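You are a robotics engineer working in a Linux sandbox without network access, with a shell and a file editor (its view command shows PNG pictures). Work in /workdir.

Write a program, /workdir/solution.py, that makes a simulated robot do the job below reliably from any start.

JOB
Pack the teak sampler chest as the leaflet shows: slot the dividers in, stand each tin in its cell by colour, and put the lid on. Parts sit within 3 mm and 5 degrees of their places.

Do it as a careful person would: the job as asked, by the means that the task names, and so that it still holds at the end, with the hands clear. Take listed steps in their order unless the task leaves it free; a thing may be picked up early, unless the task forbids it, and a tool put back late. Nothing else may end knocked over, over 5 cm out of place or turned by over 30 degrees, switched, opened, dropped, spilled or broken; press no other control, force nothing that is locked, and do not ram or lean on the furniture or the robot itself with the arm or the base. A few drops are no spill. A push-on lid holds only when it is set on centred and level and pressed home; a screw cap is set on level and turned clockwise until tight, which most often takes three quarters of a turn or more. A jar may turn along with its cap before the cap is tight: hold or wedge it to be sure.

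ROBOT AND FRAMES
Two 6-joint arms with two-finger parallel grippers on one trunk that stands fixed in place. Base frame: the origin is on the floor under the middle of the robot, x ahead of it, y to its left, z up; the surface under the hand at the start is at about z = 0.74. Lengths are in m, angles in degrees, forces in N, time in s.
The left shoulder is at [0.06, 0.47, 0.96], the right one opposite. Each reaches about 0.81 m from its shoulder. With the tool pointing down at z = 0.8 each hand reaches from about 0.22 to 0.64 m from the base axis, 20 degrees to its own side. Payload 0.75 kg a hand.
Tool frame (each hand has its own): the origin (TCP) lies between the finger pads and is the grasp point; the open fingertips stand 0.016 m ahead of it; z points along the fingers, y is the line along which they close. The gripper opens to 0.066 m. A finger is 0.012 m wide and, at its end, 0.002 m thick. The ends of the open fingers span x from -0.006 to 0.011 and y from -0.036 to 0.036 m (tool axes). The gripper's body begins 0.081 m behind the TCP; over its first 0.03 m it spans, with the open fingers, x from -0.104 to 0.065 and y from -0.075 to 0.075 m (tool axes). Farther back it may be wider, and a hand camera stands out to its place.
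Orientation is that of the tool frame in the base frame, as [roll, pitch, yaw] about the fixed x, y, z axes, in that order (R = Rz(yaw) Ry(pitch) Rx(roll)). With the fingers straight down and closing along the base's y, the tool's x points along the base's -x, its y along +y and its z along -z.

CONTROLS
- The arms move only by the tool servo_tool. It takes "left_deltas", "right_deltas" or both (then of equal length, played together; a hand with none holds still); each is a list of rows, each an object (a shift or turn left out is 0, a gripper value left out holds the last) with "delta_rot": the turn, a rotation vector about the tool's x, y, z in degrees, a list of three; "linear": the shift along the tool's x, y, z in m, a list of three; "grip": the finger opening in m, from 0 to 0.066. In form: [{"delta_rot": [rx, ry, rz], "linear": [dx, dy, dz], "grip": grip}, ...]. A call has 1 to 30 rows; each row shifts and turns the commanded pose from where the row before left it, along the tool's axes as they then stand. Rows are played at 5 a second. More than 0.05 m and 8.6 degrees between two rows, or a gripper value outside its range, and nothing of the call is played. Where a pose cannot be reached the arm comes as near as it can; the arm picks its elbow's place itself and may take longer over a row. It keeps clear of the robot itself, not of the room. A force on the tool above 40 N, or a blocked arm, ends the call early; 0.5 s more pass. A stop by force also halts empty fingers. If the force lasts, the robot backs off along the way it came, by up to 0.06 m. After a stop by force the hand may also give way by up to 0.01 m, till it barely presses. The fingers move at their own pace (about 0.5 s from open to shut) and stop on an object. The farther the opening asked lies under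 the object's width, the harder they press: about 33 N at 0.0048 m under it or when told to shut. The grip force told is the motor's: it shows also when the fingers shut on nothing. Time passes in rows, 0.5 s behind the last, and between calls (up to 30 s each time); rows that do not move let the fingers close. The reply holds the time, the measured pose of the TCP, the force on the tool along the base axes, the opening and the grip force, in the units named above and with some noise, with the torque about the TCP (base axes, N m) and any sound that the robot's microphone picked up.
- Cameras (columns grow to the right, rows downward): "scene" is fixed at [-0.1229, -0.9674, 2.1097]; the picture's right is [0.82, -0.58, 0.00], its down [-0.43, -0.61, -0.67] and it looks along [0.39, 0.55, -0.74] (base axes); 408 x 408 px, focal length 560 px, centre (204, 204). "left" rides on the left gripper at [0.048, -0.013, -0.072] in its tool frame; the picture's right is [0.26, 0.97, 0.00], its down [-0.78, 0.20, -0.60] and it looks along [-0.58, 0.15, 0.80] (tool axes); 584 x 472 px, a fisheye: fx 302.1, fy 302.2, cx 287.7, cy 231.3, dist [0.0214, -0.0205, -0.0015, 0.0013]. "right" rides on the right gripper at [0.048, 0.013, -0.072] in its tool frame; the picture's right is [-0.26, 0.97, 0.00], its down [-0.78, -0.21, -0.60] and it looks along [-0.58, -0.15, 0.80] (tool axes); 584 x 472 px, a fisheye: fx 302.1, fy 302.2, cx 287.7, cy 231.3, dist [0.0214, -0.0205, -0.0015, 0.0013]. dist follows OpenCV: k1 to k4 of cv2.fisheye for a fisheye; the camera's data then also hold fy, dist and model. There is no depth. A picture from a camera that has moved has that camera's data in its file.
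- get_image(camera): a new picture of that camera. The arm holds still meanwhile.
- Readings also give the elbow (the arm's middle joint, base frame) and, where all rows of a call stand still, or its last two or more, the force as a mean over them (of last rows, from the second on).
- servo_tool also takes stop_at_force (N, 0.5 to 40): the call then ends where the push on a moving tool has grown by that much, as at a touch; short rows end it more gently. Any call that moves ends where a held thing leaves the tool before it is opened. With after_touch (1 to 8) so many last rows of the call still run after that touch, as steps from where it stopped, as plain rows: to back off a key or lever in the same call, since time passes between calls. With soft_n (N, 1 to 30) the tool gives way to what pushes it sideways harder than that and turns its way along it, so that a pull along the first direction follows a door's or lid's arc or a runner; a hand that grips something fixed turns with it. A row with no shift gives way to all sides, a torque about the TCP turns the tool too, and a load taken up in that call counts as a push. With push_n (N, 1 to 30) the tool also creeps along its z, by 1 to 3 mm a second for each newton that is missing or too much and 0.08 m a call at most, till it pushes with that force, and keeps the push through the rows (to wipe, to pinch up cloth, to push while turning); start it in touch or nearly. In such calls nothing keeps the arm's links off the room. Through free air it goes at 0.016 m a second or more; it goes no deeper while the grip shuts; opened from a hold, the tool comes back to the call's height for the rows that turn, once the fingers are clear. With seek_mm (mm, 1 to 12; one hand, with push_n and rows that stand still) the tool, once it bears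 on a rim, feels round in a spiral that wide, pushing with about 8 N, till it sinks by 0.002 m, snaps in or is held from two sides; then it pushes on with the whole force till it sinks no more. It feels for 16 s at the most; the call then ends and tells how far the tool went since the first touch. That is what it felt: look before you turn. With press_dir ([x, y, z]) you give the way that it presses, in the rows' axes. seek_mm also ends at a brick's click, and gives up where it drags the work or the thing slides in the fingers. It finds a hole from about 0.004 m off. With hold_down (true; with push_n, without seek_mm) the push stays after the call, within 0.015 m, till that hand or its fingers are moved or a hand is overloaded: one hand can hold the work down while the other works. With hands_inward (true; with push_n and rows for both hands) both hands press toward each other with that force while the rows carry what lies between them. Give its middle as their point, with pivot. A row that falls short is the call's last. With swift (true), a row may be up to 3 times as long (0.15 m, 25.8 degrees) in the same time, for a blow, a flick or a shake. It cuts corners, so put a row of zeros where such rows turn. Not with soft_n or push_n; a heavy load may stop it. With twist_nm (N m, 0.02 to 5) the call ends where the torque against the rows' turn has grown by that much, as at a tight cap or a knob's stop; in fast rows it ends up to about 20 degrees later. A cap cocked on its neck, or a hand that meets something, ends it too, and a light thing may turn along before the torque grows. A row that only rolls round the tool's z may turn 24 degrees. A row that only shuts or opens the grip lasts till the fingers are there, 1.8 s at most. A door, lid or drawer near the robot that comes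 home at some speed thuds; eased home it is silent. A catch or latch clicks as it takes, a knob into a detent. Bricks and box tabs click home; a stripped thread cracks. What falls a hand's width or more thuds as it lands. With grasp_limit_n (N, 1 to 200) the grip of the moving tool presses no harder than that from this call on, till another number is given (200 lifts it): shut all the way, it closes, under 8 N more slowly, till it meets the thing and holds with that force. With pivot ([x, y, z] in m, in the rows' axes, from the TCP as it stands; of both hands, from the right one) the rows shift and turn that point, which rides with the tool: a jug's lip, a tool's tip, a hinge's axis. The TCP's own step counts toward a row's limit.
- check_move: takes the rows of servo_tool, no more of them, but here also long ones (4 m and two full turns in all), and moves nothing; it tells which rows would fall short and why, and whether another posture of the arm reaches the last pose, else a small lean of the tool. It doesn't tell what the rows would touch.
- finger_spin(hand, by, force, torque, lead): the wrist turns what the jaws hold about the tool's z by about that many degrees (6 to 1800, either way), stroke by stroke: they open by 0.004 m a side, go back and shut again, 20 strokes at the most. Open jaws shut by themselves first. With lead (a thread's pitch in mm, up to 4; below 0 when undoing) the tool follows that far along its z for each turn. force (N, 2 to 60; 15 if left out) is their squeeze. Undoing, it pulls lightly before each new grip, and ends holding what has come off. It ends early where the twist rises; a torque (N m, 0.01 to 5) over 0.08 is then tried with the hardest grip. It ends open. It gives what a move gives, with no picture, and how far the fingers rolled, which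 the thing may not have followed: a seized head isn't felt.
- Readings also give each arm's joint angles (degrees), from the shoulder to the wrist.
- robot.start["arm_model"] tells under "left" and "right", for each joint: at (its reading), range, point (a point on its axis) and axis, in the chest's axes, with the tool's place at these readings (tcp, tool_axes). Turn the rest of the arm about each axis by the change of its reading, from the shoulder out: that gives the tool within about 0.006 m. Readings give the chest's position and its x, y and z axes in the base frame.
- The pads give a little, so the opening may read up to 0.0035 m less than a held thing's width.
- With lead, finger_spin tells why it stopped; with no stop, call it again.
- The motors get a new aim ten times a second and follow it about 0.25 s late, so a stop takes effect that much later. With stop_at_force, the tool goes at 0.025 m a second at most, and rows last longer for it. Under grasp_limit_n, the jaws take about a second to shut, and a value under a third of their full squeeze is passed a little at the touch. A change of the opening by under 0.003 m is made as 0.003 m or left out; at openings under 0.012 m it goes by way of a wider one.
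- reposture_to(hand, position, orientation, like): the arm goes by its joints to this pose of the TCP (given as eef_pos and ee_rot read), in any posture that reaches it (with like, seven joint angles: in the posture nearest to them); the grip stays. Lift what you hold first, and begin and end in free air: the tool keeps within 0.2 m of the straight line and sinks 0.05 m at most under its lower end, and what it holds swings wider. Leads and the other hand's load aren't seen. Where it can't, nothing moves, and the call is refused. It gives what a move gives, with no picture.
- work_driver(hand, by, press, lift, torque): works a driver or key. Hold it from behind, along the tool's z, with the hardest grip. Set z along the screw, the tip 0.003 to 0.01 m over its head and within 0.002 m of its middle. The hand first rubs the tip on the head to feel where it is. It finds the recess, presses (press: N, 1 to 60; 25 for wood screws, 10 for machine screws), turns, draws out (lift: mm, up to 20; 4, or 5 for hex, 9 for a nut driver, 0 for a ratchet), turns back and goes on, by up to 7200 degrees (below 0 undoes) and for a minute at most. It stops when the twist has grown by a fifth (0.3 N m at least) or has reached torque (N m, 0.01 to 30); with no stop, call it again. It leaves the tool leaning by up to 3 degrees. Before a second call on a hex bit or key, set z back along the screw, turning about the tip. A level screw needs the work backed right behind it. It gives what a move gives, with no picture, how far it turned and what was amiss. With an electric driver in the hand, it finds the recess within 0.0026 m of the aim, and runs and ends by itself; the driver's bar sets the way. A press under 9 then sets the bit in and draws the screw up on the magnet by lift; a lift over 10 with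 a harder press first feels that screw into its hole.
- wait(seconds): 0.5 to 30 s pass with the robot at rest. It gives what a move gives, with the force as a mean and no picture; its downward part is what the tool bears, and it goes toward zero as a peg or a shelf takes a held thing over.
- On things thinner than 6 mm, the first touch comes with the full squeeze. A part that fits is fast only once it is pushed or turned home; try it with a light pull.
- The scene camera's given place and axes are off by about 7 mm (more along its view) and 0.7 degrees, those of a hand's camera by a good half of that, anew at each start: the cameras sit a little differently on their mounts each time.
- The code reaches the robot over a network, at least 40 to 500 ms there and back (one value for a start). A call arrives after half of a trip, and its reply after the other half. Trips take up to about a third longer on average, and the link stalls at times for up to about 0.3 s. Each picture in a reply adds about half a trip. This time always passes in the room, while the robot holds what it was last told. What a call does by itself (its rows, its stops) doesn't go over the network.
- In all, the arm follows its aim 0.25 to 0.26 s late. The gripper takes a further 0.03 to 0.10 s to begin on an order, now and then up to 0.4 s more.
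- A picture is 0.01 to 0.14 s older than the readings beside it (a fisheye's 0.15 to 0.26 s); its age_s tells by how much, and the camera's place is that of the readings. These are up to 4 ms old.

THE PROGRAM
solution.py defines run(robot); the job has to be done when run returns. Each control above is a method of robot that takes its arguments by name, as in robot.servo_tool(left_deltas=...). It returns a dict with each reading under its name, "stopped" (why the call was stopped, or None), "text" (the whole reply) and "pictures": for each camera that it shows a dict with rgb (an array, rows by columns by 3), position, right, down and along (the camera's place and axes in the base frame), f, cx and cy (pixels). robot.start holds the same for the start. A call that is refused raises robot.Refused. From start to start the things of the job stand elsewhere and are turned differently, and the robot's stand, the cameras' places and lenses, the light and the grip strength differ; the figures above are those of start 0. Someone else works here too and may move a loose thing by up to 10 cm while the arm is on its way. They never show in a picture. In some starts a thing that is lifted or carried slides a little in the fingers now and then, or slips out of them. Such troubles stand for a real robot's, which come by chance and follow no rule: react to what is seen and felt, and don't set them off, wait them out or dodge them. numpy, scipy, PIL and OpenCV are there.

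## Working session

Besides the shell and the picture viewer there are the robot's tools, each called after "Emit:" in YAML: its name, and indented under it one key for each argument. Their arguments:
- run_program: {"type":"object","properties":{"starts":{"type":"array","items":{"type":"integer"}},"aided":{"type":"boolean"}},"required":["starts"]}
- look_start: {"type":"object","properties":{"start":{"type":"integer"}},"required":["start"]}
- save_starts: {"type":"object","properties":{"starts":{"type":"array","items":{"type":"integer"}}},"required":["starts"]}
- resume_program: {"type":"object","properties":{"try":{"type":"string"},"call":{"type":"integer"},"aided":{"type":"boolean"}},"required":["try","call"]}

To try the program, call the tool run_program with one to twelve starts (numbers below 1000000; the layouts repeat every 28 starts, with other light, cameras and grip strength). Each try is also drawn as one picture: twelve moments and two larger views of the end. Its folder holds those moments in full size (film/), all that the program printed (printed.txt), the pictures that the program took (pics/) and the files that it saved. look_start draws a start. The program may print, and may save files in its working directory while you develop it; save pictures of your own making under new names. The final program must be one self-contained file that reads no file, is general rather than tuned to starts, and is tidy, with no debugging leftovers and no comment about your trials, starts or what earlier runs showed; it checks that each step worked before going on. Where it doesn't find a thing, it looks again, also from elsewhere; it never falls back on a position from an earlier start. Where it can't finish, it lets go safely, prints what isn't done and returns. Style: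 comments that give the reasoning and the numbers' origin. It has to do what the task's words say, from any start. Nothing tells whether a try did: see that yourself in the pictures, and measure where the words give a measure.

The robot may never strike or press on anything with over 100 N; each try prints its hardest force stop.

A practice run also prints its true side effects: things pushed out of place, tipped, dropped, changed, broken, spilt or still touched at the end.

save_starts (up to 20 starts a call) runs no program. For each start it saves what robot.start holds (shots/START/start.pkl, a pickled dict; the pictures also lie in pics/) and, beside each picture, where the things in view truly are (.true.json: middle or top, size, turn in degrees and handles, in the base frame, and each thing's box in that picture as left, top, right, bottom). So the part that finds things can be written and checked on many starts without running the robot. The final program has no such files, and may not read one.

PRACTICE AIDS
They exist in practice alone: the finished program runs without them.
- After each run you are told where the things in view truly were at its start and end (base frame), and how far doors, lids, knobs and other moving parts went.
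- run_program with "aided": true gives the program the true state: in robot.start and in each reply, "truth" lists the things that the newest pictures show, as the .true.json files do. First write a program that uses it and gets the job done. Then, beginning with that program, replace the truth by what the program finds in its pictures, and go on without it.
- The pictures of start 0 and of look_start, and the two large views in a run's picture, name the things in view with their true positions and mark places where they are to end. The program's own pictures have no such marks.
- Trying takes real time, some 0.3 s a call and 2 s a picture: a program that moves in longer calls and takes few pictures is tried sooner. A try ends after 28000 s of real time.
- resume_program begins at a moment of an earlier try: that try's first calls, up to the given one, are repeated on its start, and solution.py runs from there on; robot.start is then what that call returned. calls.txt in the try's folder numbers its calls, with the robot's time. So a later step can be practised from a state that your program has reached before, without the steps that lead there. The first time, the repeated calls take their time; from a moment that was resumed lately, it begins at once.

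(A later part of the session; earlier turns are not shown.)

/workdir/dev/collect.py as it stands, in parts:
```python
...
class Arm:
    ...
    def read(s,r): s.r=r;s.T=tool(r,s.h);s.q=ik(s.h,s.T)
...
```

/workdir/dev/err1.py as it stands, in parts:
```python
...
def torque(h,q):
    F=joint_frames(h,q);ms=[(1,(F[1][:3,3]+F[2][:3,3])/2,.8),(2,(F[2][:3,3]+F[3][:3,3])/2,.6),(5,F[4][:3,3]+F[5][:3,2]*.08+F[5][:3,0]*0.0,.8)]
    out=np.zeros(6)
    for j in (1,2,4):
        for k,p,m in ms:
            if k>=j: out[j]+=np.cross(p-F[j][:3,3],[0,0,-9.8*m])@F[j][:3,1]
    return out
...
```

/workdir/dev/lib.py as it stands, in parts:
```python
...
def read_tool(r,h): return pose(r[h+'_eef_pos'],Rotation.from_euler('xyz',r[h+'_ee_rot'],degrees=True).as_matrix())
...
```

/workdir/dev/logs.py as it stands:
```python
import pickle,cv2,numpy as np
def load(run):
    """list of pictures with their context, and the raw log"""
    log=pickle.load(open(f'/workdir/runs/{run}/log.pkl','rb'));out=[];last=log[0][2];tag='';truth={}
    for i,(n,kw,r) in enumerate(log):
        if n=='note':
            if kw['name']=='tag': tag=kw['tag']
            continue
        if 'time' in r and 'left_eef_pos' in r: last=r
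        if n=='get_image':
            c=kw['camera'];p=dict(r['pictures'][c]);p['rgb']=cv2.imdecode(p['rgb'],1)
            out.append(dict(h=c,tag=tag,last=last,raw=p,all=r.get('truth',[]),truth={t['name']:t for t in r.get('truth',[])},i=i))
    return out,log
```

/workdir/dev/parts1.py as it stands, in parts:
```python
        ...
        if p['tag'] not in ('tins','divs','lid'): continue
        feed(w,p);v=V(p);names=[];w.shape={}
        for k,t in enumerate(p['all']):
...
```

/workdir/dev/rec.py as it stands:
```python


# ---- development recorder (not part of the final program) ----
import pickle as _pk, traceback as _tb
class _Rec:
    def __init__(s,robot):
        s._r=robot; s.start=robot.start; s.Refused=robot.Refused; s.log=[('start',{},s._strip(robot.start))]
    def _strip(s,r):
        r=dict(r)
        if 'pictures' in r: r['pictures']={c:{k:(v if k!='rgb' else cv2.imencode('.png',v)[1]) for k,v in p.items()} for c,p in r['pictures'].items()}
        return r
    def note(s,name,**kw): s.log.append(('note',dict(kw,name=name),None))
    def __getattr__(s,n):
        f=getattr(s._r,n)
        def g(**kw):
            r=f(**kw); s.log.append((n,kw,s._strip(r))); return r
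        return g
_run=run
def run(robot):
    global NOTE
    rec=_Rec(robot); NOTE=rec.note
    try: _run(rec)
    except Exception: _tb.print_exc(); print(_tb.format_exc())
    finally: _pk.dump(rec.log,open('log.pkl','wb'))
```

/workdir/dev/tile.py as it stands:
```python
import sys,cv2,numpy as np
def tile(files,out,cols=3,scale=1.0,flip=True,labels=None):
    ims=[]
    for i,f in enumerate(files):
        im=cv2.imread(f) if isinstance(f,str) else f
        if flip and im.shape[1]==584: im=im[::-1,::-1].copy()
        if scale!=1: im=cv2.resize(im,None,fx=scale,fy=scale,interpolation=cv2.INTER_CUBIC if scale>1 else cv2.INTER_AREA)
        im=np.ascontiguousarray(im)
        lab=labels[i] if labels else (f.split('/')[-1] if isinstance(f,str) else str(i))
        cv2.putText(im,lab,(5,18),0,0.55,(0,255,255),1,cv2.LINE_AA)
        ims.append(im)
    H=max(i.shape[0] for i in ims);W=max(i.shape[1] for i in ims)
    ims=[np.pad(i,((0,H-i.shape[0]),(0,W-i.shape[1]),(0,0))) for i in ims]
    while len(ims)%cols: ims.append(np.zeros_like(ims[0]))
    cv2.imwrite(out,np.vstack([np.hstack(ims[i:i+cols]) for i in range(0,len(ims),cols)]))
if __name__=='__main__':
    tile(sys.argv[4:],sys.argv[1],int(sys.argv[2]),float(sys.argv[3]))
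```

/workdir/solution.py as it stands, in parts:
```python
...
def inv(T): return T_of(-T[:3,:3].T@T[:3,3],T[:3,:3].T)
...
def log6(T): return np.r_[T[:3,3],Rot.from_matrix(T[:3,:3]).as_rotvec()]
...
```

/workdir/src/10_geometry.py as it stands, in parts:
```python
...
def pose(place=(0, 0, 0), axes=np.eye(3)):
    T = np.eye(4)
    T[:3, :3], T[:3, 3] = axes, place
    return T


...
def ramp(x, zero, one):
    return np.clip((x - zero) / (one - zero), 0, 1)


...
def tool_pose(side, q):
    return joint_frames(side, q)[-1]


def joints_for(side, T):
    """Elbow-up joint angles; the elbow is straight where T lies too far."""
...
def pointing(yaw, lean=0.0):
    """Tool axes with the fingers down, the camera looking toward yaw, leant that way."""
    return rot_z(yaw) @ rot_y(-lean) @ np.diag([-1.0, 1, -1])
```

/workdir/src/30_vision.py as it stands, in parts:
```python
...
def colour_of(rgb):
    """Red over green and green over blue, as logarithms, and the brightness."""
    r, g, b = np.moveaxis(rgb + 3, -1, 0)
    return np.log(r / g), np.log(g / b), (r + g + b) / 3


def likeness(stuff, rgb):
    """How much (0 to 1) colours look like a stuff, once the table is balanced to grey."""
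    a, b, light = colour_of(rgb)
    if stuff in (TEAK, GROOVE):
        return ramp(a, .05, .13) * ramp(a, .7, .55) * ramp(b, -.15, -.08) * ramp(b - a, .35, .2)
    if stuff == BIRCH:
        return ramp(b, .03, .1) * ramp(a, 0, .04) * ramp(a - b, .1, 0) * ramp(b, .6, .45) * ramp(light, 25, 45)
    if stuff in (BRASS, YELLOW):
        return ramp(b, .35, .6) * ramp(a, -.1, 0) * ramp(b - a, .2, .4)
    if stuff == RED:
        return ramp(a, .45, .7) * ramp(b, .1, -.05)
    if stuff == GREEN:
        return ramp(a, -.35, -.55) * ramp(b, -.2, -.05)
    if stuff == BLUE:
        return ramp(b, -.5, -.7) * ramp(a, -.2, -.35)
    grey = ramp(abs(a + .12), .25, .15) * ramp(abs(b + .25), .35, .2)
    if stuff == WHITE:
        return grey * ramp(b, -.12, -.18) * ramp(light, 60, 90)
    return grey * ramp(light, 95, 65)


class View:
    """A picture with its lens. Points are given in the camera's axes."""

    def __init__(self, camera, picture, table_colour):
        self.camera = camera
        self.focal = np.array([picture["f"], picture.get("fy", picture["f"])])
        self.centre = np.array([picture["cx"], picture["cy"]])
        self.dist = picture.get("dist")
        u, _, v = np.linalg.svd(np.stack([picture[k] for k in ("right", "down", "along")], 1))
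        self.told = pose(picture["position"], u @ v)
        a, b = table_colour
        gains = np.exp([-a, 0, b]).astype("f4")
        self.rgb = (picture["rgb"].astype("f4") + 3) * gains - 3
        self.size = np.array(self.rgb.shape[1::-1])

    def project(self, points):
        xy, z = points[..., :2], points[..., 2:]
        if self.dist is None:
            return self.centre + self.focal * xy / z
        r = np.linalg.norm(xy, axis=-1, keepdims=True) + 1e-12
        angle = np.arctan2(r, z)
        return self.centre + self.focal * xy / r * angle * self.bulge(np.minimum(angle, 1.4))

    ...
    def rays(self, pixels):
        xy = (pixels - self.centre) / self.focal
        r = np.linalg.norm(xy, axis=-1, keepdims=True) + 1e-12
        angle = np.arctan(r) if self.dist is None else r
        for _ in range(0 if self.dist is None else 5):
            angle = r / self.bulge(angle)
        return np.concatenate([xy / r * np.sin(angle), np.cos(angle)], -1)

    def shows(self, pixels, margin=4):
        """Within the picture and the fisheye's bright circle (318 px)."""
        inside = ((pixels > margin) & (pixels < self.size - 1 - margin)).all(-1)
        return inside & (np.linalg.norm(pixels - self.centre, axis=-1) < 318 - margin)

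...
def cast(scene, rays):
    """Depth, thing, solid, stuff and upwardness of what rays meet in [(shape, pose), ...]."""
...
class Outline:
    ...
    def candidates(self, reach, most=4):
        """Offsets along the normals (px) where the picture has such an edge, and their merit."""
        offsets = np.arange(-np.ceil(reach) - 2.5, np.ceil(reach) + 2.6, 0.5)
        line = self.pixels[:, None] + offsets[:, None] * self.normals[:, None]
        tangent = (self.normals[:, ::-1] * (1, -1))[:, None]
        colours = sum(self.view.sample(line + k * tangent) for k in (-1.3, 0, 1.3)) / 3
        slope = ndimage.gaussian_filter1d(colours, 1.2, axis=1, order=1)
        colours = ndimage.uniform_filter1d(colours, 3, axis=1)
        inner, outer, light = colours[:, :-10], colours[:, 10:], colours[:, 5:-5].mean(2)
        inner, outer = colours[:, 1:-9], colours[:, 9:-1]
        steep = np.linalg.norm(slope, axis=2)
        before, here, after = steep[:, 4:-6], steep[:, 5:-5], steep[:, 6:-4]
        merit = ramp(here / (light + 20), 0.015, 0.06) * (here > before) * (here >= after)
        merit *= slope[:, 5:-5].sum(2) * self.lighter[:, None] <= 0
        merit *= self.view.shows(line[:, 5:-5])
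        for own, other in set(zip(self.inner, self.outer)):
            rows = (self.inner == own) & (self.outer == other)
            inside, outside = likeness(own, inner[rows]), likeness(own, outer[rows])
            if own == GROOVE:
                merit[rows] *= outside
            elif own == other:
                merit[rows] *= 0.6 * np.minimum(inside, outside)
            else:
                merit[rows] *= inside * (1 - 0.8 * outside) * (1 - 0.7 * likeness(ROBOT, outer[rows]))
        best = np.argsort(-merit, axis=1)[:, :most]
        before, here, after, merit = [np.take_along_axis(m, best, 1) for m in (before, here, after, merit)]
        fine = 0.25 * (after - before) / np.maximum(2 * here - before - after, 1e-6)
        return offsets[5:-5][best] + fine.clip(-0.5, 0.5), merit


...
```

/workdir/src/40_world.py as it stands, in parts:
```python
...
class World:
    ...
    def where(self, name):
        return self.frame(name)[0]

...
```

View /workdir/out/t.png

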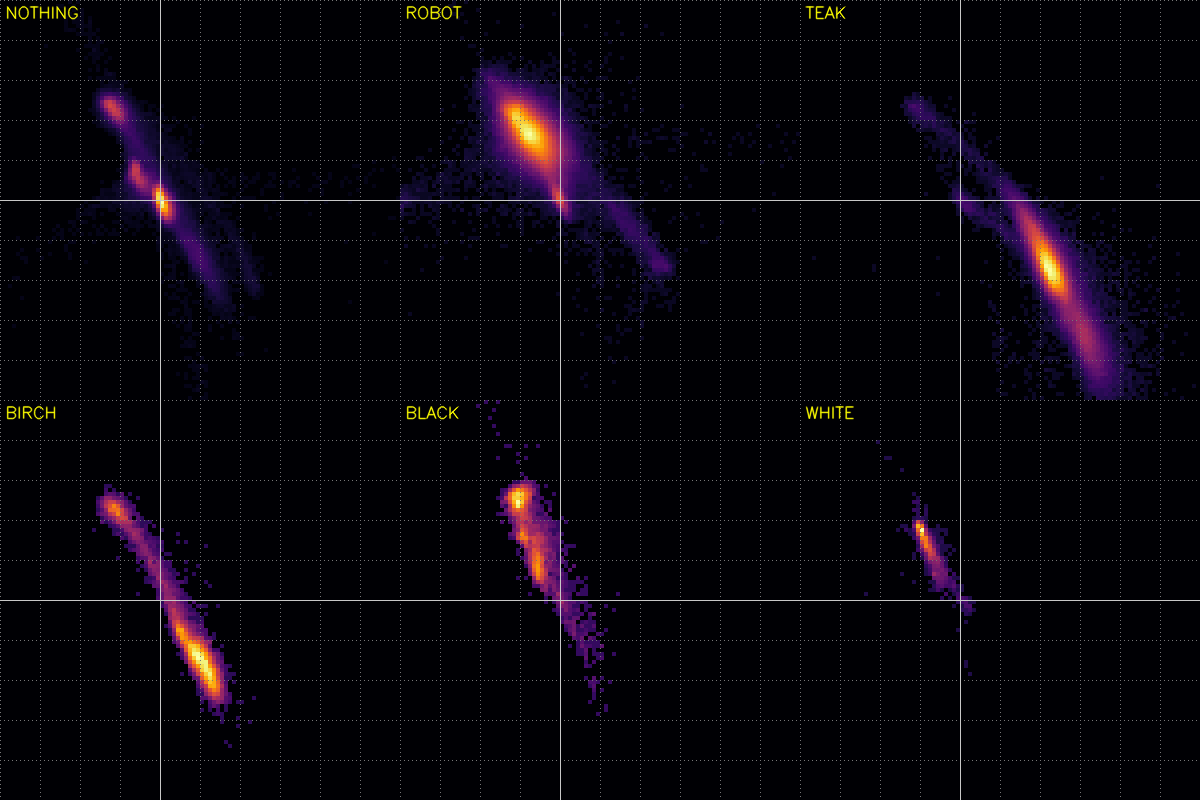

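```bash
cd /workdir; python3 - <<'E'
s=open('src/30_vision.py').read()
i=s.index('def likeness');j=s.index('class View')
s=s[:i]+'''def likeness(stuff, rgb):
    """How much (0 to 1) colours look like a stuff, once the table is balanced to grey.

    Shade and sheen move a colour along a = 0.55 b; across that line teak lies
    0.14 from the table, the birch dividers, the trays and all greys.
    """
    a, b, light = colour_of(rgb)
    red = a - 0.55 * b
    if stuff in (TEAK, GROOVE):
        return ramp(red, 0.02, 0.12) * ramp(red, 0.45, 0.3)
    if stuff == BIRCH:
        return ramp(b, -0.15, 0.15) * ramp(red, 0.12, 0.04) * ramp(red, -0.15, -0.07)
    if stuff in (BRASS, YELLOW):
        return ramp(b, 0.2, 0.6) * ramp(red, 0.02, -0.12) * ramp(a, -0.15, -0.02)
    if stuff == RED:
        return ramp(red, 0.2, 0.55)
    if stuff == GREEN:
        return ramp(red, -0.1, -0.5) * ramp(a, -0.1, -0.3)
    if stuff == BLUE:
        return ramp(b, -0.25, -0.6) * ramp(a, -0.1, -0.3)
    grey = ramp(abs(red), 0.13, 0.06) * ramp(b, -0.48, -0.33)
    if stuff == WHITE:
        return grey * ramp(b, 0.0, -0.16) * ramp(light, 70, 150)
    return grey * ramp(b, 0.12, -0.02) * ramp(light, 130, 55)


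'''+s[j:]
s=s.replace('''        self.size = np.array(self.rgb.shape[1::-1])
''','''        self.size = np.array(self.rgb.shape[1::-1])
        self.clear = np.ones(self.rgb.shape[:2], bool)

    def mask(self, scene):
        """The pixels that these shapes cover, with some 3 px to spare."""
        grid = np.stack(np.meshgrid(*[np.arange(1.5, n, 4) for n in self.size]), -1)
        met = np.isfinite(cast(scene, self.rays(grid.reshape(-1, 2)))[0]).reshape(grid.shape[:2])
        return cv2.resize(met.astype("f4"), tuple(self.size)) > 0.02
''')
s=s.replace('''        return inside & (np.linalg.norm(pixels - self.centre, axis=-1) < 318 - margin)''','''        column, row = np.moveaxis(np.where(inside[..., None], pixels + 0.5, 0).astype(int), -1, 0)
        return inside & self.clear[row, column] & (np.linalg.norm(pixels - self.centre, axis=-1) < 318 - margin)''')
s=s.replace("Within the picture and the fisheye's bright circle (318 px).","Within the picture and the fisheye's bright circle (318 px), and not behind fingers.")
s=s.replace('''        inner, outer, light = colours[:, :-10], colours[:, 10:], colours[:, 5:-5].mean(2)
        inner, outer = colours[:, 1:-9], colours[:, 9:-1]
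''','''        inner, outer, light = colours[:, 1:-9], colours[:, 9:-1], colours[:, 5:-5].mean(2)
''')
s=s.replace('''                merit[rows] *= inside * (1 - 0.8 * outside) * (1 - 0.7 * likeness(ROBOT, outer[rows]))''','''                merit[rows] *= ramp(inside, 0.1, 0.6) * (0.1 + 0.9 * ramp(inside - outside, 0, 0.3))''')
open('src/30_vision.py','w').write(s)
E
sed -i 's/feed(w,p);v=V(p);names=\[\]/feed(w,p);v=V(p);w.shape={};v.clear=~v.mask(w.scene(v.camera));names=[]/' dev/parts1.py; python3 dev/parts1.py 99 | cut -c1-700 | sed -n '1p;2p;4p'
cat > dev/fric1.py <<'E'
from lib import *
from err1t import torque
E
sed -n '/^def torque/,/return out/p' dev/err1.py >> dev/lib.py
cat > dev/fric1.py <<'E'
from lib import *
for s in (0,2,6,9,13,20):
    _,log=load(f'007_start{s}')
    for h in SIDES:
        M=[kw for n,kw,r in log if n=='note' and kw['name']=='move' and kw['h']==h];out=[]
        for j in range(6):
            d=[(np.sign(m['q'][j]-m['q0'][j]),torque(h,m['q'])[j],(m['qc'][j]-m['q'][j])/DEG) for m in M if abs(m['q'][j]-m['q0'][j])>1*DEG];d=np.array(d)
            t=d[:,1]-{1:4.5,2:3.2,4:0}.get(j,0);A=np.c_[np.ones(len(d)),d[:,0],t,t*d[:,0]] if j in(1,2) else np.c_[np.ones(len(d)),d[:,0]];x=np.linalg.lstsq(A,d[:,2],rcond=None)[0];out.append(f'{x} {np.median(abs(A@x-d[:,2])):.2f}')
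        print(s,h[0],' | '.join(out))
print(np.percentile([torque(h,m['q']) for m in M],[5,50,95],axis=0))
E
python3 dev/fric1.py
```

```text
0 gin 0.75 smo 0.80 ros 0.79 ool 0.73 jas 0.57 pan 0.70 | gin 0.76 smo 0.79 ros 0.78 ool 0.67 jas 0.34 pan 0.74 | gin 0.71 smo 0.76 ros 0.84 ool 0.58 jas 0.35 pan 0.81 | gin 0.75 smo 0.76 ool 0.42 jas 0.80 pan 0.79 | gin 0.71 smo 0.82 ros 0.92 ool 0.54 jas 0.77 | lon 0.56 sho 0.76 sho 0.53 tea 0.81 | lon 0.74 sho 0.75 sho 0.67 tea 0.84 | lon 0.82 sho 0.77 sho 0.69 tea 0.69 | lon 0.74 sho 0.79 sho 0.42 tea 0.68 | lon 0.04 sho 0.09 sho 0.08 tea 0.36 | lon 0.72 sho 0.60 sho 0.51 tea 0.73 | lon 0.57 sho 0.57 sho 0.50 tea 0.77 | lon 0.54 sho 0.19 tea 0.82 |
2 gin 0.79 smo 0.77 ros 0.87 ool 0.72 jas 0.67 pan 0.78 | gin 0.84 smo 0.74 ros 0.85 ool 0.65 jas 0.52 pan 0.77 | gin 0.79 smo 0.82 ros 0.86 ool 0.54 jas 0.49 pan 0.78 | gin 0.88 smo 0.62 ool 0.48 jas 0.73 pan 0.83 | gin 0.79 smo 0.91 ros 0.82 ool 0.43 jas 0.76 pan 0.57 | lon 0.74 sho 0.78 sho 0.75 tea 0.86 | lon 0.63 sho 0.78 sho 0.75 tea 0.87 | lon 0.73 sho 0.75 sho 0.83 tea 0.75 | lon 0.78 sho 0.76 sho 0.74 tea 0.92 | lon 0.38 sho 0.26 sho 0.76 tea 0.78 | lon 0.51 sho 0.35 sho 0.69 tea 0.79 | lon 0.46 sho 0.52 sho 0.55 tea 0.80 | lon 0.54 sho 0.56 tea 0.82 |
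9 gin 0.81 smo 0.86 ros 0.71 ool 0.76 jas 0.72 pan 0.73 | gin 0.81 smo 0.81 ros 0.73 ool 0.75 jas 0.52 pan 0.80 | gin 0.73 smo 0.87 ros 0.74 ool 0.56 jas 0.14 pan 0.64 | gin 0.72 smo 0.72 ool 0.35 jas 0.59 pan 0.80 | gin 0.17 ros 0.24 jas 0.83 | lon 0.74 sho 0.72 sho 0.66 tea 0.89 | lon 0.78 sho 0.68 sho 0.72 tea 0.75 | lon 0.60 sho 0.70 sho 0.72 tea 0.76 | lon 0.59 sho 0.75 sho 0.68 tea 0.96 | lon 0.68 sho 0.67 sho 0.69 tea 0.85 | lon 0.63 sho 0.70 sho 0.73 tea 0.64 | lon 0.49 sho 0.77 sho 0.69 tea 0.69 | lon 0.45 sho 0.80 tea 0.74 |
0 l [-0.09  0.46] 0.33 | [-0.17  1.38 -0.13 -0.05] 0.34 | [-0.56  0.08 -2.16 -2.19] 0.53 | [-0.89  0.85] 1.53 | [-0.08  0.26] 0.32 | [-0.28  0.12] 0.29
0 r [0.4  0.42] 0.39 | [ 0.55  1.8  -0.54 -0.07] 0.42 | [-0.3  -0.06 -1.25 -1.86] 0.63 | [0.16 0.22] 0.77 | [-0.22  0.27] 0.24 | [0.26 0.23] 0.33
2 l [-0.25  0.3 ] 0.20 | [ 0.57  1.14 -0.12  0.08] 0.64 | [-1.25  0.35 -0.92 -2.67] 1.21 | [-0.44  0.25] 0.41 | [0.32 0.21] 0.44 | [0.05 0.07] 0.44
2 r [0.54 0.51] 0.45 | [ 0.36  1.89 -0.57 -0.21] 0.45 | [ 0.27  0.42 -0.68 -1.62] 0.32 | [0.22 0.66] 1.61 | [-0.33  0.42] 0.44 | [0.3  0.28] 0.46
6 l [-0.26  0.23] 0.29 | [-0.28  1.2  -0.11  0.03] 0.49 | [-0.38  0.02 -0.78 -2.55] 0.74 | [-1.22  0.6 ] 2.29 | [-0.07  0.17] 0.32 | [-0.17  0.17] 0.26
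6 r [0.57 0.47] 0.35 | [ 0.84  1.82 -0.51 -0.06] 0.47 | [-0.87  0.26 -1.69 -2.5 ] 0.58 | [0.26 0.46] 1.45 | [0.16 0.51] 0.28 | [0.37 0.37] 0.48
9 l [-0.39  0.29] 0.27 | [-0.18  1.16  0.12  0.01] 0.39 | [-1.49  0.21 -3.01 -2.05] 0.74 | [-0.61  0.82] 1.40 | [0.35 0.2 ] 0.24 | [-0.32  0.19] 0.44
9 r [0.34 0.67] 0.33 | [ 0.55  1.95 -0.6  -0.1 ] 0.33 | [ 0.04 -0.1  -0.09 -3.09] 0.54 | [0.28 0.37] 0.27 | [-0.51  0.31] 0.30 | [0.4  0.35] 0.52
13 l [0.   0.51] 0.26 | [-0.26  1.22 -0.09 -0.01] 0.49 | [-0.37  0.1  -0.78 -1.85] 0.42 | [-0.64  0.47] 0.71 | [-0.25  0.24] 0.36 | [-0.41  0.23] 0.48
13 r [0.79 0.64] 0.34 | [ 0.82  2.03 -0.7  -0.18] 0.45 | [-0.35  0.15 -1.24 -1.52] 0.36 | [0.13 0.64] 1.69 | [-0.05  0.65] 0.44 | [0.66 0.49] 0.61
20 l [-0.22  0.42] 0.24 | [-0.25  1.41 -0.09 -0.04] 0.33 | [-0.22  0.21 -1.2  -1.58] 0.48 | [-0.84  0.87] 1.28 | [-0.36  0.13] 0.39 | [-0.25  0.21] 0.26
20 r [0.62 0.37] 0.37 | [ 0.9   1.87 -0.59 -0.12] 0.70 | [-0.7   0.35 -1.91 -1.45] 0.71 | [-0.07  0.41] 1.31 | [-0.06  0.46] 0.37 | [0.49 0.28] 0.47
[[ 0.    3.44  2.08  0.   -0.    0.  ]
 [ 0.    4.74  2.89  0.    0.01  0.  ]
 [ 0.    7.52  3.18  0.    0.08  0.  ]]Traceback (most recent call last):
  File "/workdir/dev/parts1.py", line 22, in <module>
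    tile(ims[:12],'out/t.png',4,.85,flip=False)
    ~~~~^^^^^^^^^^^^^^^^^^^^^^^^^^^^^^^^^^^^^^^
  File "/workdir/dev/tile.py", line 12, in tile
    H=max(i.shape[0] for i in ims);W=max(i.shape[1] for i in ims)
ValueError: max() iterable argument is empty
```

```bash
cd /workdir; cat > dev/build.sh <<'E'
#!/bin/bash
# build.sh [extra files...] : development build with the recorder
cd /workdir; cat src/*.py "$@" dev/rec.py > solution.py; python3 -m py_compile solution.py && wc -l solution.py
E
chmod +x dev/build.sh; cat > dev/x_fric.py <<'E'

def run(robot):
    cmd={};qc={}
    def rep(h,T):
        r=robot.reposture_to(hand=h,position=T[:3,3].tolist(),orientation=Rotation.from_matrix(T[:3,:3]).as_euler('xyz',degrees=True).tolist());cmd[h]=T;qc[h]=joints_for(h,T);NOTE('m',tag='rep',qc=dict(qc),r=r)
    def go(Q,tag,n=1,rest=0):
        kw={}
        for h,q in Q.items():
            rows=[]
            for i in range(1,n+1):
                T=tool_pose(h,qc[h]+(q-qc[h])*i/n);v=log6(inv(cmd[h])@T);cmd[h]=T;rows.append({'linear':v[:3].tolist(),'delta_rot':(v[3:]/DEG).tolist()})
            kw[h+'_deltas']=rows+[{'linear':[0,0,0]}]*rest;qc[h]=q
        r=robot.servo_tool(**kw);NOTE('m',tag=tag,qc=dict(qc),r=r)
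    A={'left':pose((.33,.12,.86),pointing(-90*DEG)),'right':pose((.33,-.12,.86),pointing(45*DEG))}
    B={'left':pose((.58,.25,.88),pointing(0,.1)),'right':pose((.52,-.3,.88),pointing(0))}
    for h in SIDES: rep(h,A[h])
    go(dict(qc),'zero');go(dict(qc),'zero',rest=5)
    step=np.array([.06,.25,.2,.08,.14,.09])*DEG
    def stairs(tag):
        for s in [1]*9+[-1]*18+[1]*14: go({h:qc[h]+s*step for h in SIDES},tag)
        go(dict(qc),'zero',rest=10)
    stairs('A')
    for k in range(2):
        go({h:joints_for(h,B[h]) for h in SIDES},'big',20);go(dict(qc),'zero');go(dict(qc),'zero',rest=5)
        if k==0: stairs('B')
        go({h:joints_for(h,A[h]) for h in SIDES},'big',20);go(dict(qc),'zero');go(dict(qc),'zero',rest=5)
    stairs('A2')
E
dev/build.sh dev/x_fric.py
```

```text
625 solution.py
```

Emit:
run_program:
  starts: [0,2]
  aided: true

```text
start 0: the program ran to its end; ended at 144 s after 142 calls; force stops 0; side effects: none; picture: runs/008_start0/film.png
truly, at the start (base frame, m): teak chest middle [0.548, -0.022, 0.764], turned 7.0 degrees; long divider middle [0.587, 0.192, 0.76], turned 1.0 degrees; short divider middle [0.586, 0.232, 0.76], turned 1.0 degrees; short divider middle [0.588, 0.152, 0.76], turned 1.0 degrees; ginger tin middle [0.592, -0.311, 0.773], turned -50.0 degrees; smoked tin middle [0.52, -0.397, 0.773], turned -84.0 degrees; rosella tin middle [0.584, -0.233, 0.773], turned -67.0 degrees; oolong tin middle [0.512, -0.319, 0.773], turned -101.0 degrees; jasmine tin middle [0.6, -0.388, 0.773], turned -33.0 degrees; pandan tin middle [0.504, -0.242, 0.773], turned -118.0 degrees; teak lid middle [0.584, 0.333, 0.775], turned 1.0 degrees; tin tray middle [0.552, -0.315, 0.746], turned -84.0 degrees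; woodwork tray middle [0.586, 0.267, 0.747], turned -89.0 degrees
truly, at the end (base frame, m): teak chest middle [0.548, -0.022, 0.764], turned 7.0 degrees; long divider middle [0.587, 0.192, 0.76], turned 1.0 degrees; short divider middle [0.586, 0.232, 0.76], turned 1.0 degrees; short divider middle [0.588, 0.152, 0.76], turned 1.0 degrees; ginger tin middle [0.592, -0.311, 0.773], turned -50.0 degrees; smoked tin middle [0.52, -0.397, 0.773], turned -84.0 degrees; rosella tin middle [0.584, -0.233, 0.773], turned -67.0 degrees; oolong tin middle [0.512, -0.319, 0.773], turned -101.0 degrees; jasmine tin middle [0.6, -0.388, 0.773], turned -33.0 degrees; pandan tin middle [0.504, -0.242, 0.773], turned -118.0 degrees; teak lid middle [0.584, 0.333, 0.775], turned 1.0 degrees; tin tray middle [0.552, -0.315, 0.746], turned -84.0 degrees; woodwork tray middle [0.586, 0.267, 0.747], turned -89.0 degrees

start 2: the program ran to its end; ended at 158 s after 142 calls; force stops 0; side effects: none; picture: runs/008_start2/film.png
truly, at the start (base frame, m): teak chest middle [0.57, 0.0, 0.764], turned 125.0 degrees; long divider middle [0.552, 0.255, 0.76], turned 1.0 degrees; short divider middle [0.551, 0.295, 0.76], turned 1.0 degrees; short divider middle [0.552, 0.215, 0.76], turned 1.0 degrees; ginger tin middle [0.578, -0.267, 0.773], turned -63.0 degrees; smoked tin middle [0.489, -0.335, 0.773], turned -97.0 degrees; rosella tin middle [0.587, -0.19, 0.773], turned -80.0 degrees; oolong tin middle [0.498, -0.258, 0.773], turned -114.0 degrees; jasmine tin middle [0.569, -0.345, 0.773], turned -46.0 degrees; pandan tin middle [0.507, -0.18, 0.773], turned -131.0 degrees; teak lid middle [0.549, 0.396, 0.775], turned 1.0 degrees; tin tray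 middle [0.538, -0.263, 0.746], turned -97.0 degrees; woodwork tray middle [0.55, 0.33, 0.747], turned -89.0 degrees
truly, at the end (base frame, m): teak chest middle [0.57, 0.0, 0.764], turned 125.0 degrees; long divider middle [0.552, 0.255, 0.76], turned 1.0 degrees; short divider middle [0.551, 0.295, 0.76], turned 1.0 degrees; short divider middle [0.552, 0.215, 0.76], turned 1.0 degrees; ginger tin middle [0.578, -0.267, 0.773], turned -63.0 degrees; smoked tin middle [0.489, -0.335, 0.773], turned -97.0 degrees; rosella tin middle [0.587, -0.19, 0.773], turned -80.0 degrees; oolong tin middle [0.498, -0.258, 0.773], turned -114.0 degrees; jasmine tin middle [0.569, -0.345, 0.773], turned -46.0 degrees; pandan tin middle [0.507, -0.18, 0.773], turned -131.0 degrees; teak lid middle [0.549, 0.396, 0.775], turned 1.0 degrees; tin tray middle [0.538, -0.263, 0.746], turned -97.0 degrees; woodwork tray middle [0.55, 0.33, 0.747], turned -89.0 degrees
```

```bash
cd /workdir; python3 -c "import matplotlib" ; cat > dev/fric2.py <<'E'
from lib import *
im=np.full((4*300,6*300,3),255,'u1');row=0
for s in (0,2):
    _,log=load(f'008_start{s}');M=[kw for n,kw,r in log if n=='note']
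    for h in SIDES:
        tr={}
        for m in M:
            if h not in m['qc']: continue
            q=joints_for(h,read_tool(m['r'],h));lag=(m['qc'][h]-q)/DEG
            if m['tag'] in('A','B','A2'): tr.setdefault(m['tag'],[]).append((m['qc'][h]/DEG,lag,q/DEG))
            elif s==0 and h=='left': print(m['tag'],(q/DEG).round(2),lag.round(2),[k for k in m['r'] if 'hand' in k])
        for tag,col in (('A',(255,0,0)),('B',(0,0,255)),('A2',(0,160,0))):
            a=np.array(tr[tag])
            for j in range(6):
                sc=[.6,2.5,2,.8,1.4,.9][j];pts=np.c_[j*300+5+np.arange(len(a))*7,row*300+150-a[:,1,j]/sc*140].astype(int);cv2.polylines(im,[pts],False,col,1,cv2.LINE_AA)
                for u in pts: cv2.circle(im,tuple(map(int,u)),2,col,-1)
                cv2.line(im,(j*300,row*300+150),(j*300+290,row*300+150),(150,150,150));cv2.putText(im,f'{s}{h[0]} j{j} +-{sc}',(j*300+5,row*300+15),0,.5,(0,0,0))
        row+=1
cv2.imwrite('out/t.png',im)
E
python3 dev/fric2.py
```

```text
rep [-52.62  24.91  94.65   0.12  60.74  37.12] [ 0.27 -0.04 -0.14 -0.12 -0.13  0.53] []
rep [-52.54  25.01  94.66   0.12  60.63  37.3 ] [ 0.19 -0.13 -0.15 -0.12 -0.02  0.35] []
zero [-52.53  24.99  94.73   0.12  60.57  37.31] [ 0.18 -0.11 -0.23 -0.12  0.04  0.34] []
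zero [-52.56  25.03  94.74   0.19  60.61  37.15] [ 0.2  -0.15 -0.23 -0.19  0.    0.5 ] []
zero [-52.2   26.35  95.53   0.53  61.32  37.79] [ 0.14 -0.22 -0.02 -0.13 -0.    0.3 ] []
big [-23.94  44.13  57.54   2.36  73.87 -24.02] [ 0.2  -0.15 -0.86  0.04  0.23 -0.27] []
zero [-23.92  44.22  57.38   2.36  73.95 -24.1 ] [ 0.17 -0.24 -0.7   0.04  0.16 -0.2 ] []
zero [-23.89  44.31  57.15   2.36  74.08 -24.06] [ 0.14 -0.33 -0.47  0.04  0.02 -0.24] []
zero [-23.51  45.66  57.65   2.61  75.4  -24.07] [ 0.06 -0.43  0.03  0.19 -0.59  0.22] []
big [-52.28  27.2   94.39   0.15  61.21  37.42] [-0.08 -2.32  0.11 -0.15 -0.6   0.23] []
zero [-52.3   27.14  94.46   0.15  61.19  37.49] [-0.05 -2.26  0.05 -0.15 -0.58  0.16] []
zero [-52.36  27.07  94.54   0.24  61.12  37.39] [ 0.   -2.19 -0.04 -0.24 -0.51  0.26] []
big [-23.9   44.17  57.42   2.14  74.19 -24.01] [ 0.15 -0.19 -0.74  0.26 -0.09 -0.28] []
zero [-23.93  44.16  57.44   2.39  74.18 -24.31] [ 0.18 -0.18 -0.76  0.01 -0.07  0.02] []
zero [-23.94  44.17  57.43   2.39  74.17 -24.32] [ 0.19 -0.19 -0.75  0.01 -0.07  0.03] []
big [-52.18  27.12  94.58  -0.05  60.86  37.62] [-0.17 -2.24 -0.07  0.05 -0.24  0.03] []
zero [-52.19  27.1   94.59  -0.05  60.86  37.61] [-0.16 -2.22 -0.09  0.05 -0.25  0.04] []
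zero [-52.21  27.06  94.62  -0.05  60.88  37.68] [-0.14 -2.18 -0.11  0.05 -0.27 -0.04] []
zero [-52.32  26.21  95.42   0.41  61.77  37.73] [ 0.27 -0.08  0.09 -0.01 -0.45  0.37] []Traceback (most recent call last):
  File "<string>", line 1, in <module>
    import matplotlib
ModuleNotFoundError: No module named 'matplotlib'
```

View /workdir/out/t.png

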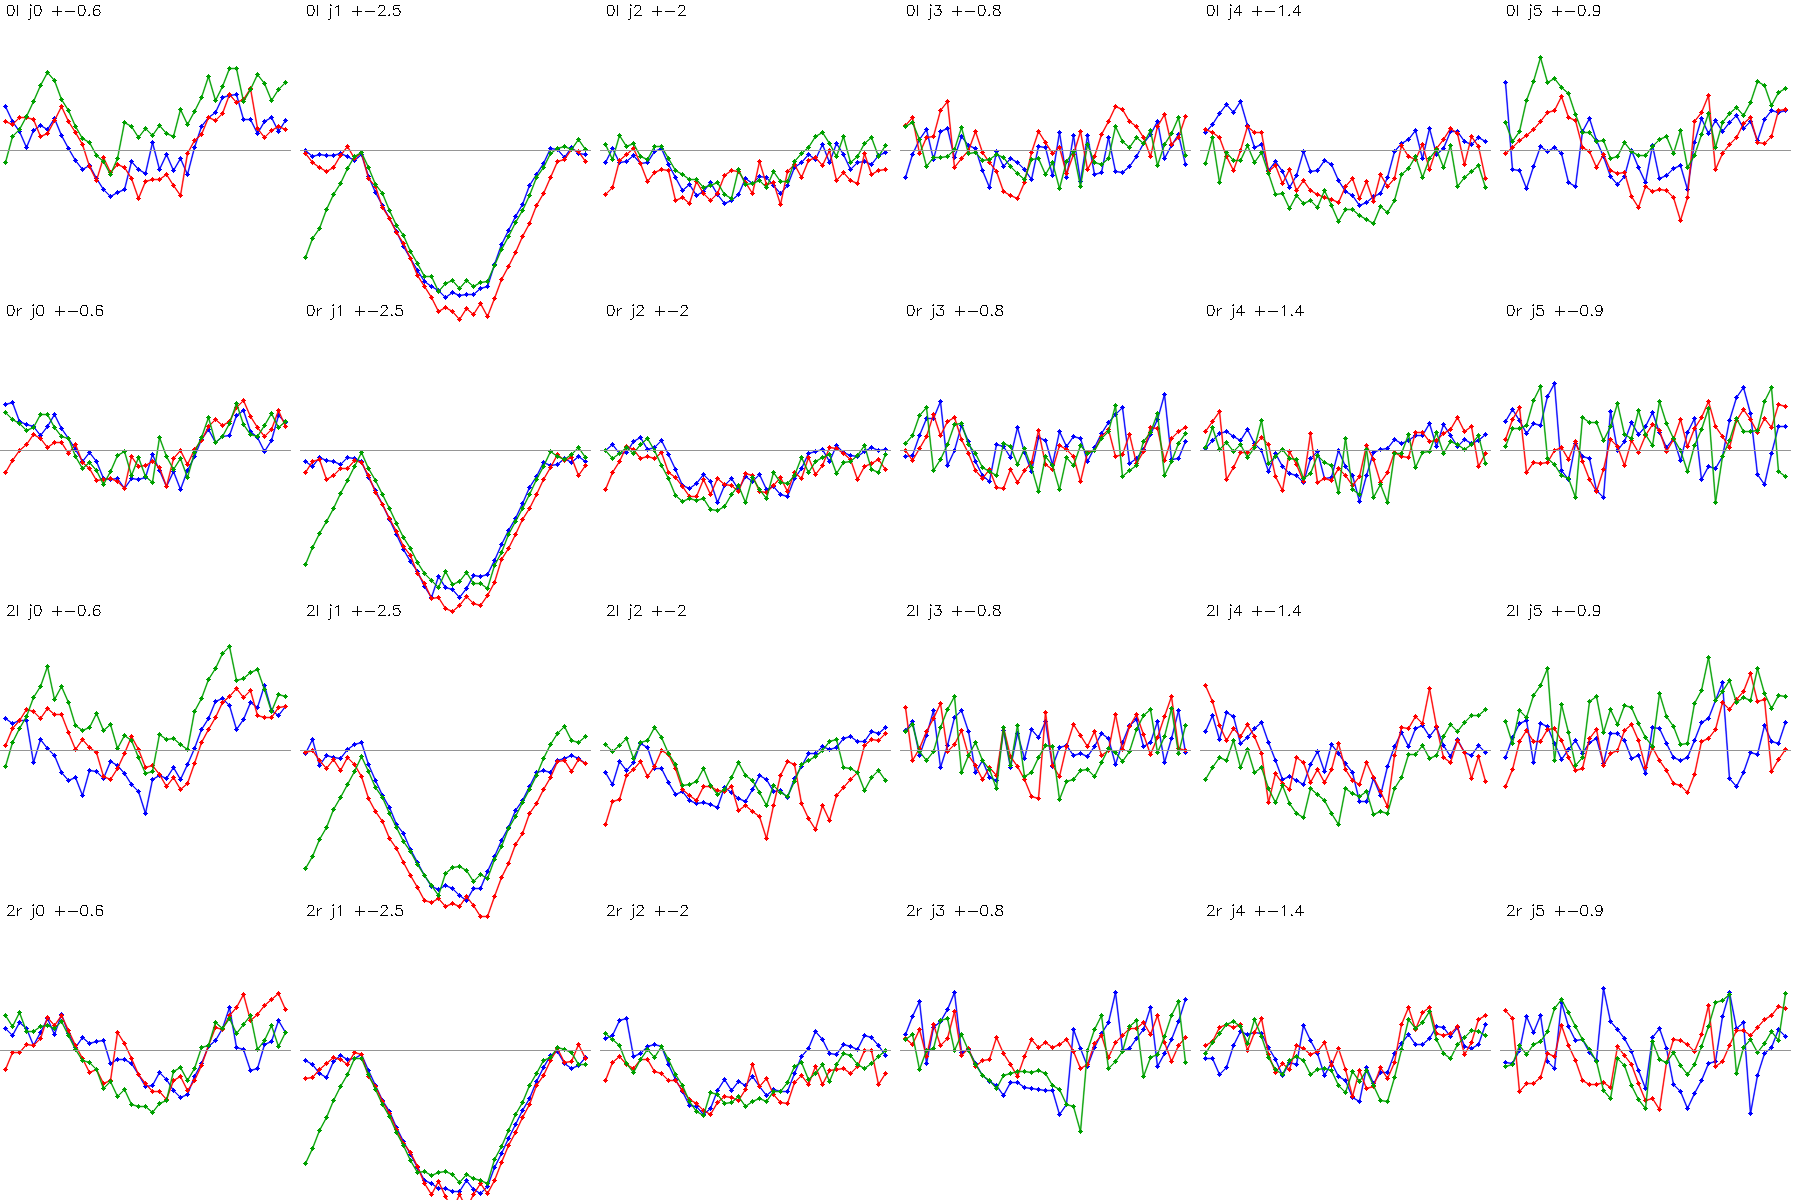

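```bash
cd /workdir; python3 - <<'E'
s=open('dev/x_fric.py').read()
i=s.index("    go(dict(qc),'zero');go(dict(qc),'zero',rest=5)\n    step")
s=s[:i]+'''    for k in range(25): go(dict(qc),'zero')
    for k in range(15): NOTE('m',tag='wait',qc=dict(qc),r=robot.wait(seconds=.5))
    for k in range(15): go(dict(qc),'zero5',rest=5)
    for k in range(15): go({'left':qc['left']},'leftonly')
    go({h:qc[h]+np.array([0,-1.1,0,0,0,0])*DEG for h in SIDES},'mid')
    for k in range(25): go(dict(qc),'zeromid')
    for k in range(20): go({h:qc[h]+np.array([0,0,0,0,0,.3])*DEG for h in SIDES},'roll')
    for k in range(20): go({h:qc[h]+np.array([.05,0,0,0,0,0])*DEG for h in SIDES},'waist')
    print(robot.wait(seconds=.5)['text'])
'''
open('dev/x_fric2.py','w').write(s)
E
dev/build.sh dev/x_fric2.py
```

```text
623 solution.py
```

Emit:
run_program:
  starts: [2]
  aided: true

```text
start 2: the program ran to its end; ended at 148 s after 139 calls; force stops 0; side effects: none; picture: runs/009_start2/film.png
truly, at the start (base frame, m): teak chest middle [0.57, 0.0, 0.764], turned 125.0 degrees; long divider middle [0.552, 0.255, 0.76], turned 1.0 degrees; short divider middle [0.551, 0.295, 0.76], turned 1.0 degrees; short divider middle [0.552, 0.215, 0.76], turned 1.0 degrees; ginger tin middle [0.578, -0.267, 0.773], turned -63.0 degrees; smoked tin middle [0.489, -0.335, 0.773], turned -97.0 degrees; rosella tin middle [0.587, -0.19, 0.773], turned -80.0 degrees; oolong tin middle [0.498, -0.258, 0.773], turned -114.0 degrees; jasmine tin middle [0.569, -0.345, 0.773], turned -46.0 degrees; pandan tin middle [0.507, -0.18, 0.773], turned -131.0 degrees; teak lid middle [0.549, 0.396, 0.775], turned 1.0 degrees; tin tray middle [0.538, -0.263, 0.746], turned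 -97.0 degrees; woodwork tray middle [0.55, 0.33, 0.747], turned -89.0 degrees
truly, at the end (base frame, m): teak chest middle [0.57, 0.0, 0.764], turned 125.0 degrees; long divider middle [0.552, 0.255, 0.76], turned 1.0 degrees; short divider middle [0.551, 0.295, 0.76], turned 1.0 degrees; short divider middle [0.552, 0.215, 0.76], turned 1.0 degrees; ginger tin middle [0.578, -0.267, 0.773], turned -63.0 degrees; smoked tin middle [0.489, -0.335, 0.773], turned -97.0 degrees; rosella tin middle [0.587, -0.19, 0.773], turned -80.0 degrees; oolong tin middle [0.498, -0.258, 0.773], turned -114.0 degrees; jasmine tin middle [0.569, -0.345, 0.773], turned -46.0 degrees; pandan tin middle [0.507, -0.18, 0.773], turned -131.0 degrees; teak lid middle [0.549, 0.396, 0.775], turned 1.0 degrees; tin tray middle [0.538, -0.263, 0.746], turned -97.0 degrees; woodwork tray middle [0.55, 0.33, 0.747], turned -89.0 degrees
time: 147.7
left_eef_pos: [0.3347, 0.1261, 0.8572]
left_ee_rot: [-179.6, -0.2, 84.9]
left_contact_force: [-0.8, 0.4, -1.3]
left_mean force: [-0.45, 0.05, -0.63]
left_ft_torque: [-0.02, -0.06, 0.01]
left_grip_width: 0.066
left_grasp_force: 0.0
left_joint angles: [51.3, 25.1, 0.0, 94.7, 0.2, 60.7, -44.0]
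left_elbow: [0.173, 0.3278, 1.2062]
right_eef_pos: [0.3233, -0.118, 0.8578]
right_ee_rot: [-179.9, -0.5, -140.2]
right_contact_force: [0.6, 0.5, 0.5]
right_mean force: [1.2, 0.78, -0.04]
right_ft_torque: [-0.02, 0.07, 0.0]
right_grip_width: 0.066
right_grasp_force: 0.0
right_joint angles: [53.2, 25.1, 0.0, 94.7, 0.0, 60.7, 13.3]
right_elbow: [0.168, -0.325, 1.2071]
chest position: [-0.0, -0.0001, 0.96]
chest axes: [[1.0, 0.0, 0.0], [0.0, 1.0, 0.0], [0.0, 0.0, 1.0]]
```

```bash
cd /workdir; cat > dev/fric3.py <<'E'
from lib import *
_,log=load(sorted(glob.glob('/workdir/runs/009*'))[0].split('/')[-1]);M=[kw for n,kw,r in log if n=='note'][2:]
im=np.full((9*130,1900,3),255,'u1');tag=None
for h,col in (('left',(255,0,0)),('right',(0,0,255))):
    q=np.array([np.r_[joints_for(h,read_tool(m['r'],h))/DEG-m['qc'][h]/DEG,(read_tool(m['r'],h)[:3,3]-tool_pose(h,m['qc'][h])[:3,3])*1000/6] for m in M]);q-=q[:25].mean(0)
    for j in range(9):
        pts=np.c_[10+np.arange(len(q))*13,j*130+65-q[:,j].clip(-.6,.6)*120].astype(int);cv2.polylines(im,[pts],False,col,1,cv2.LINE_AA)
        for u in pts: cv2.circle(im,tuple(map(int,u)),2,col,-1)
        cv2.line(im,(0,j*130+65),(1900,j*130+65),(170,170,170));cv2.putText(im,['j0','j1','j2','j3','j4','j5','x','y','z'][j]+(' +-.5deg' if j<6 else ' +-3mm'),(1800,j*130+30),0,.5,(0,0,0))
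for i,m in enumerate(M):
    if m['tag']!=tag: tag=m['tag'];cv2.line(im,(3+i*13,0),(3+i*13,1200),(0,150,0));cv2.putText(im,tag,(8+i*13,12+12*(tag=='mid')),0,.5,(0,100,0))
cv2.imwrite('out/t.png',im)
E
python3 dev/fric3.py
```

```text
(no output)
```

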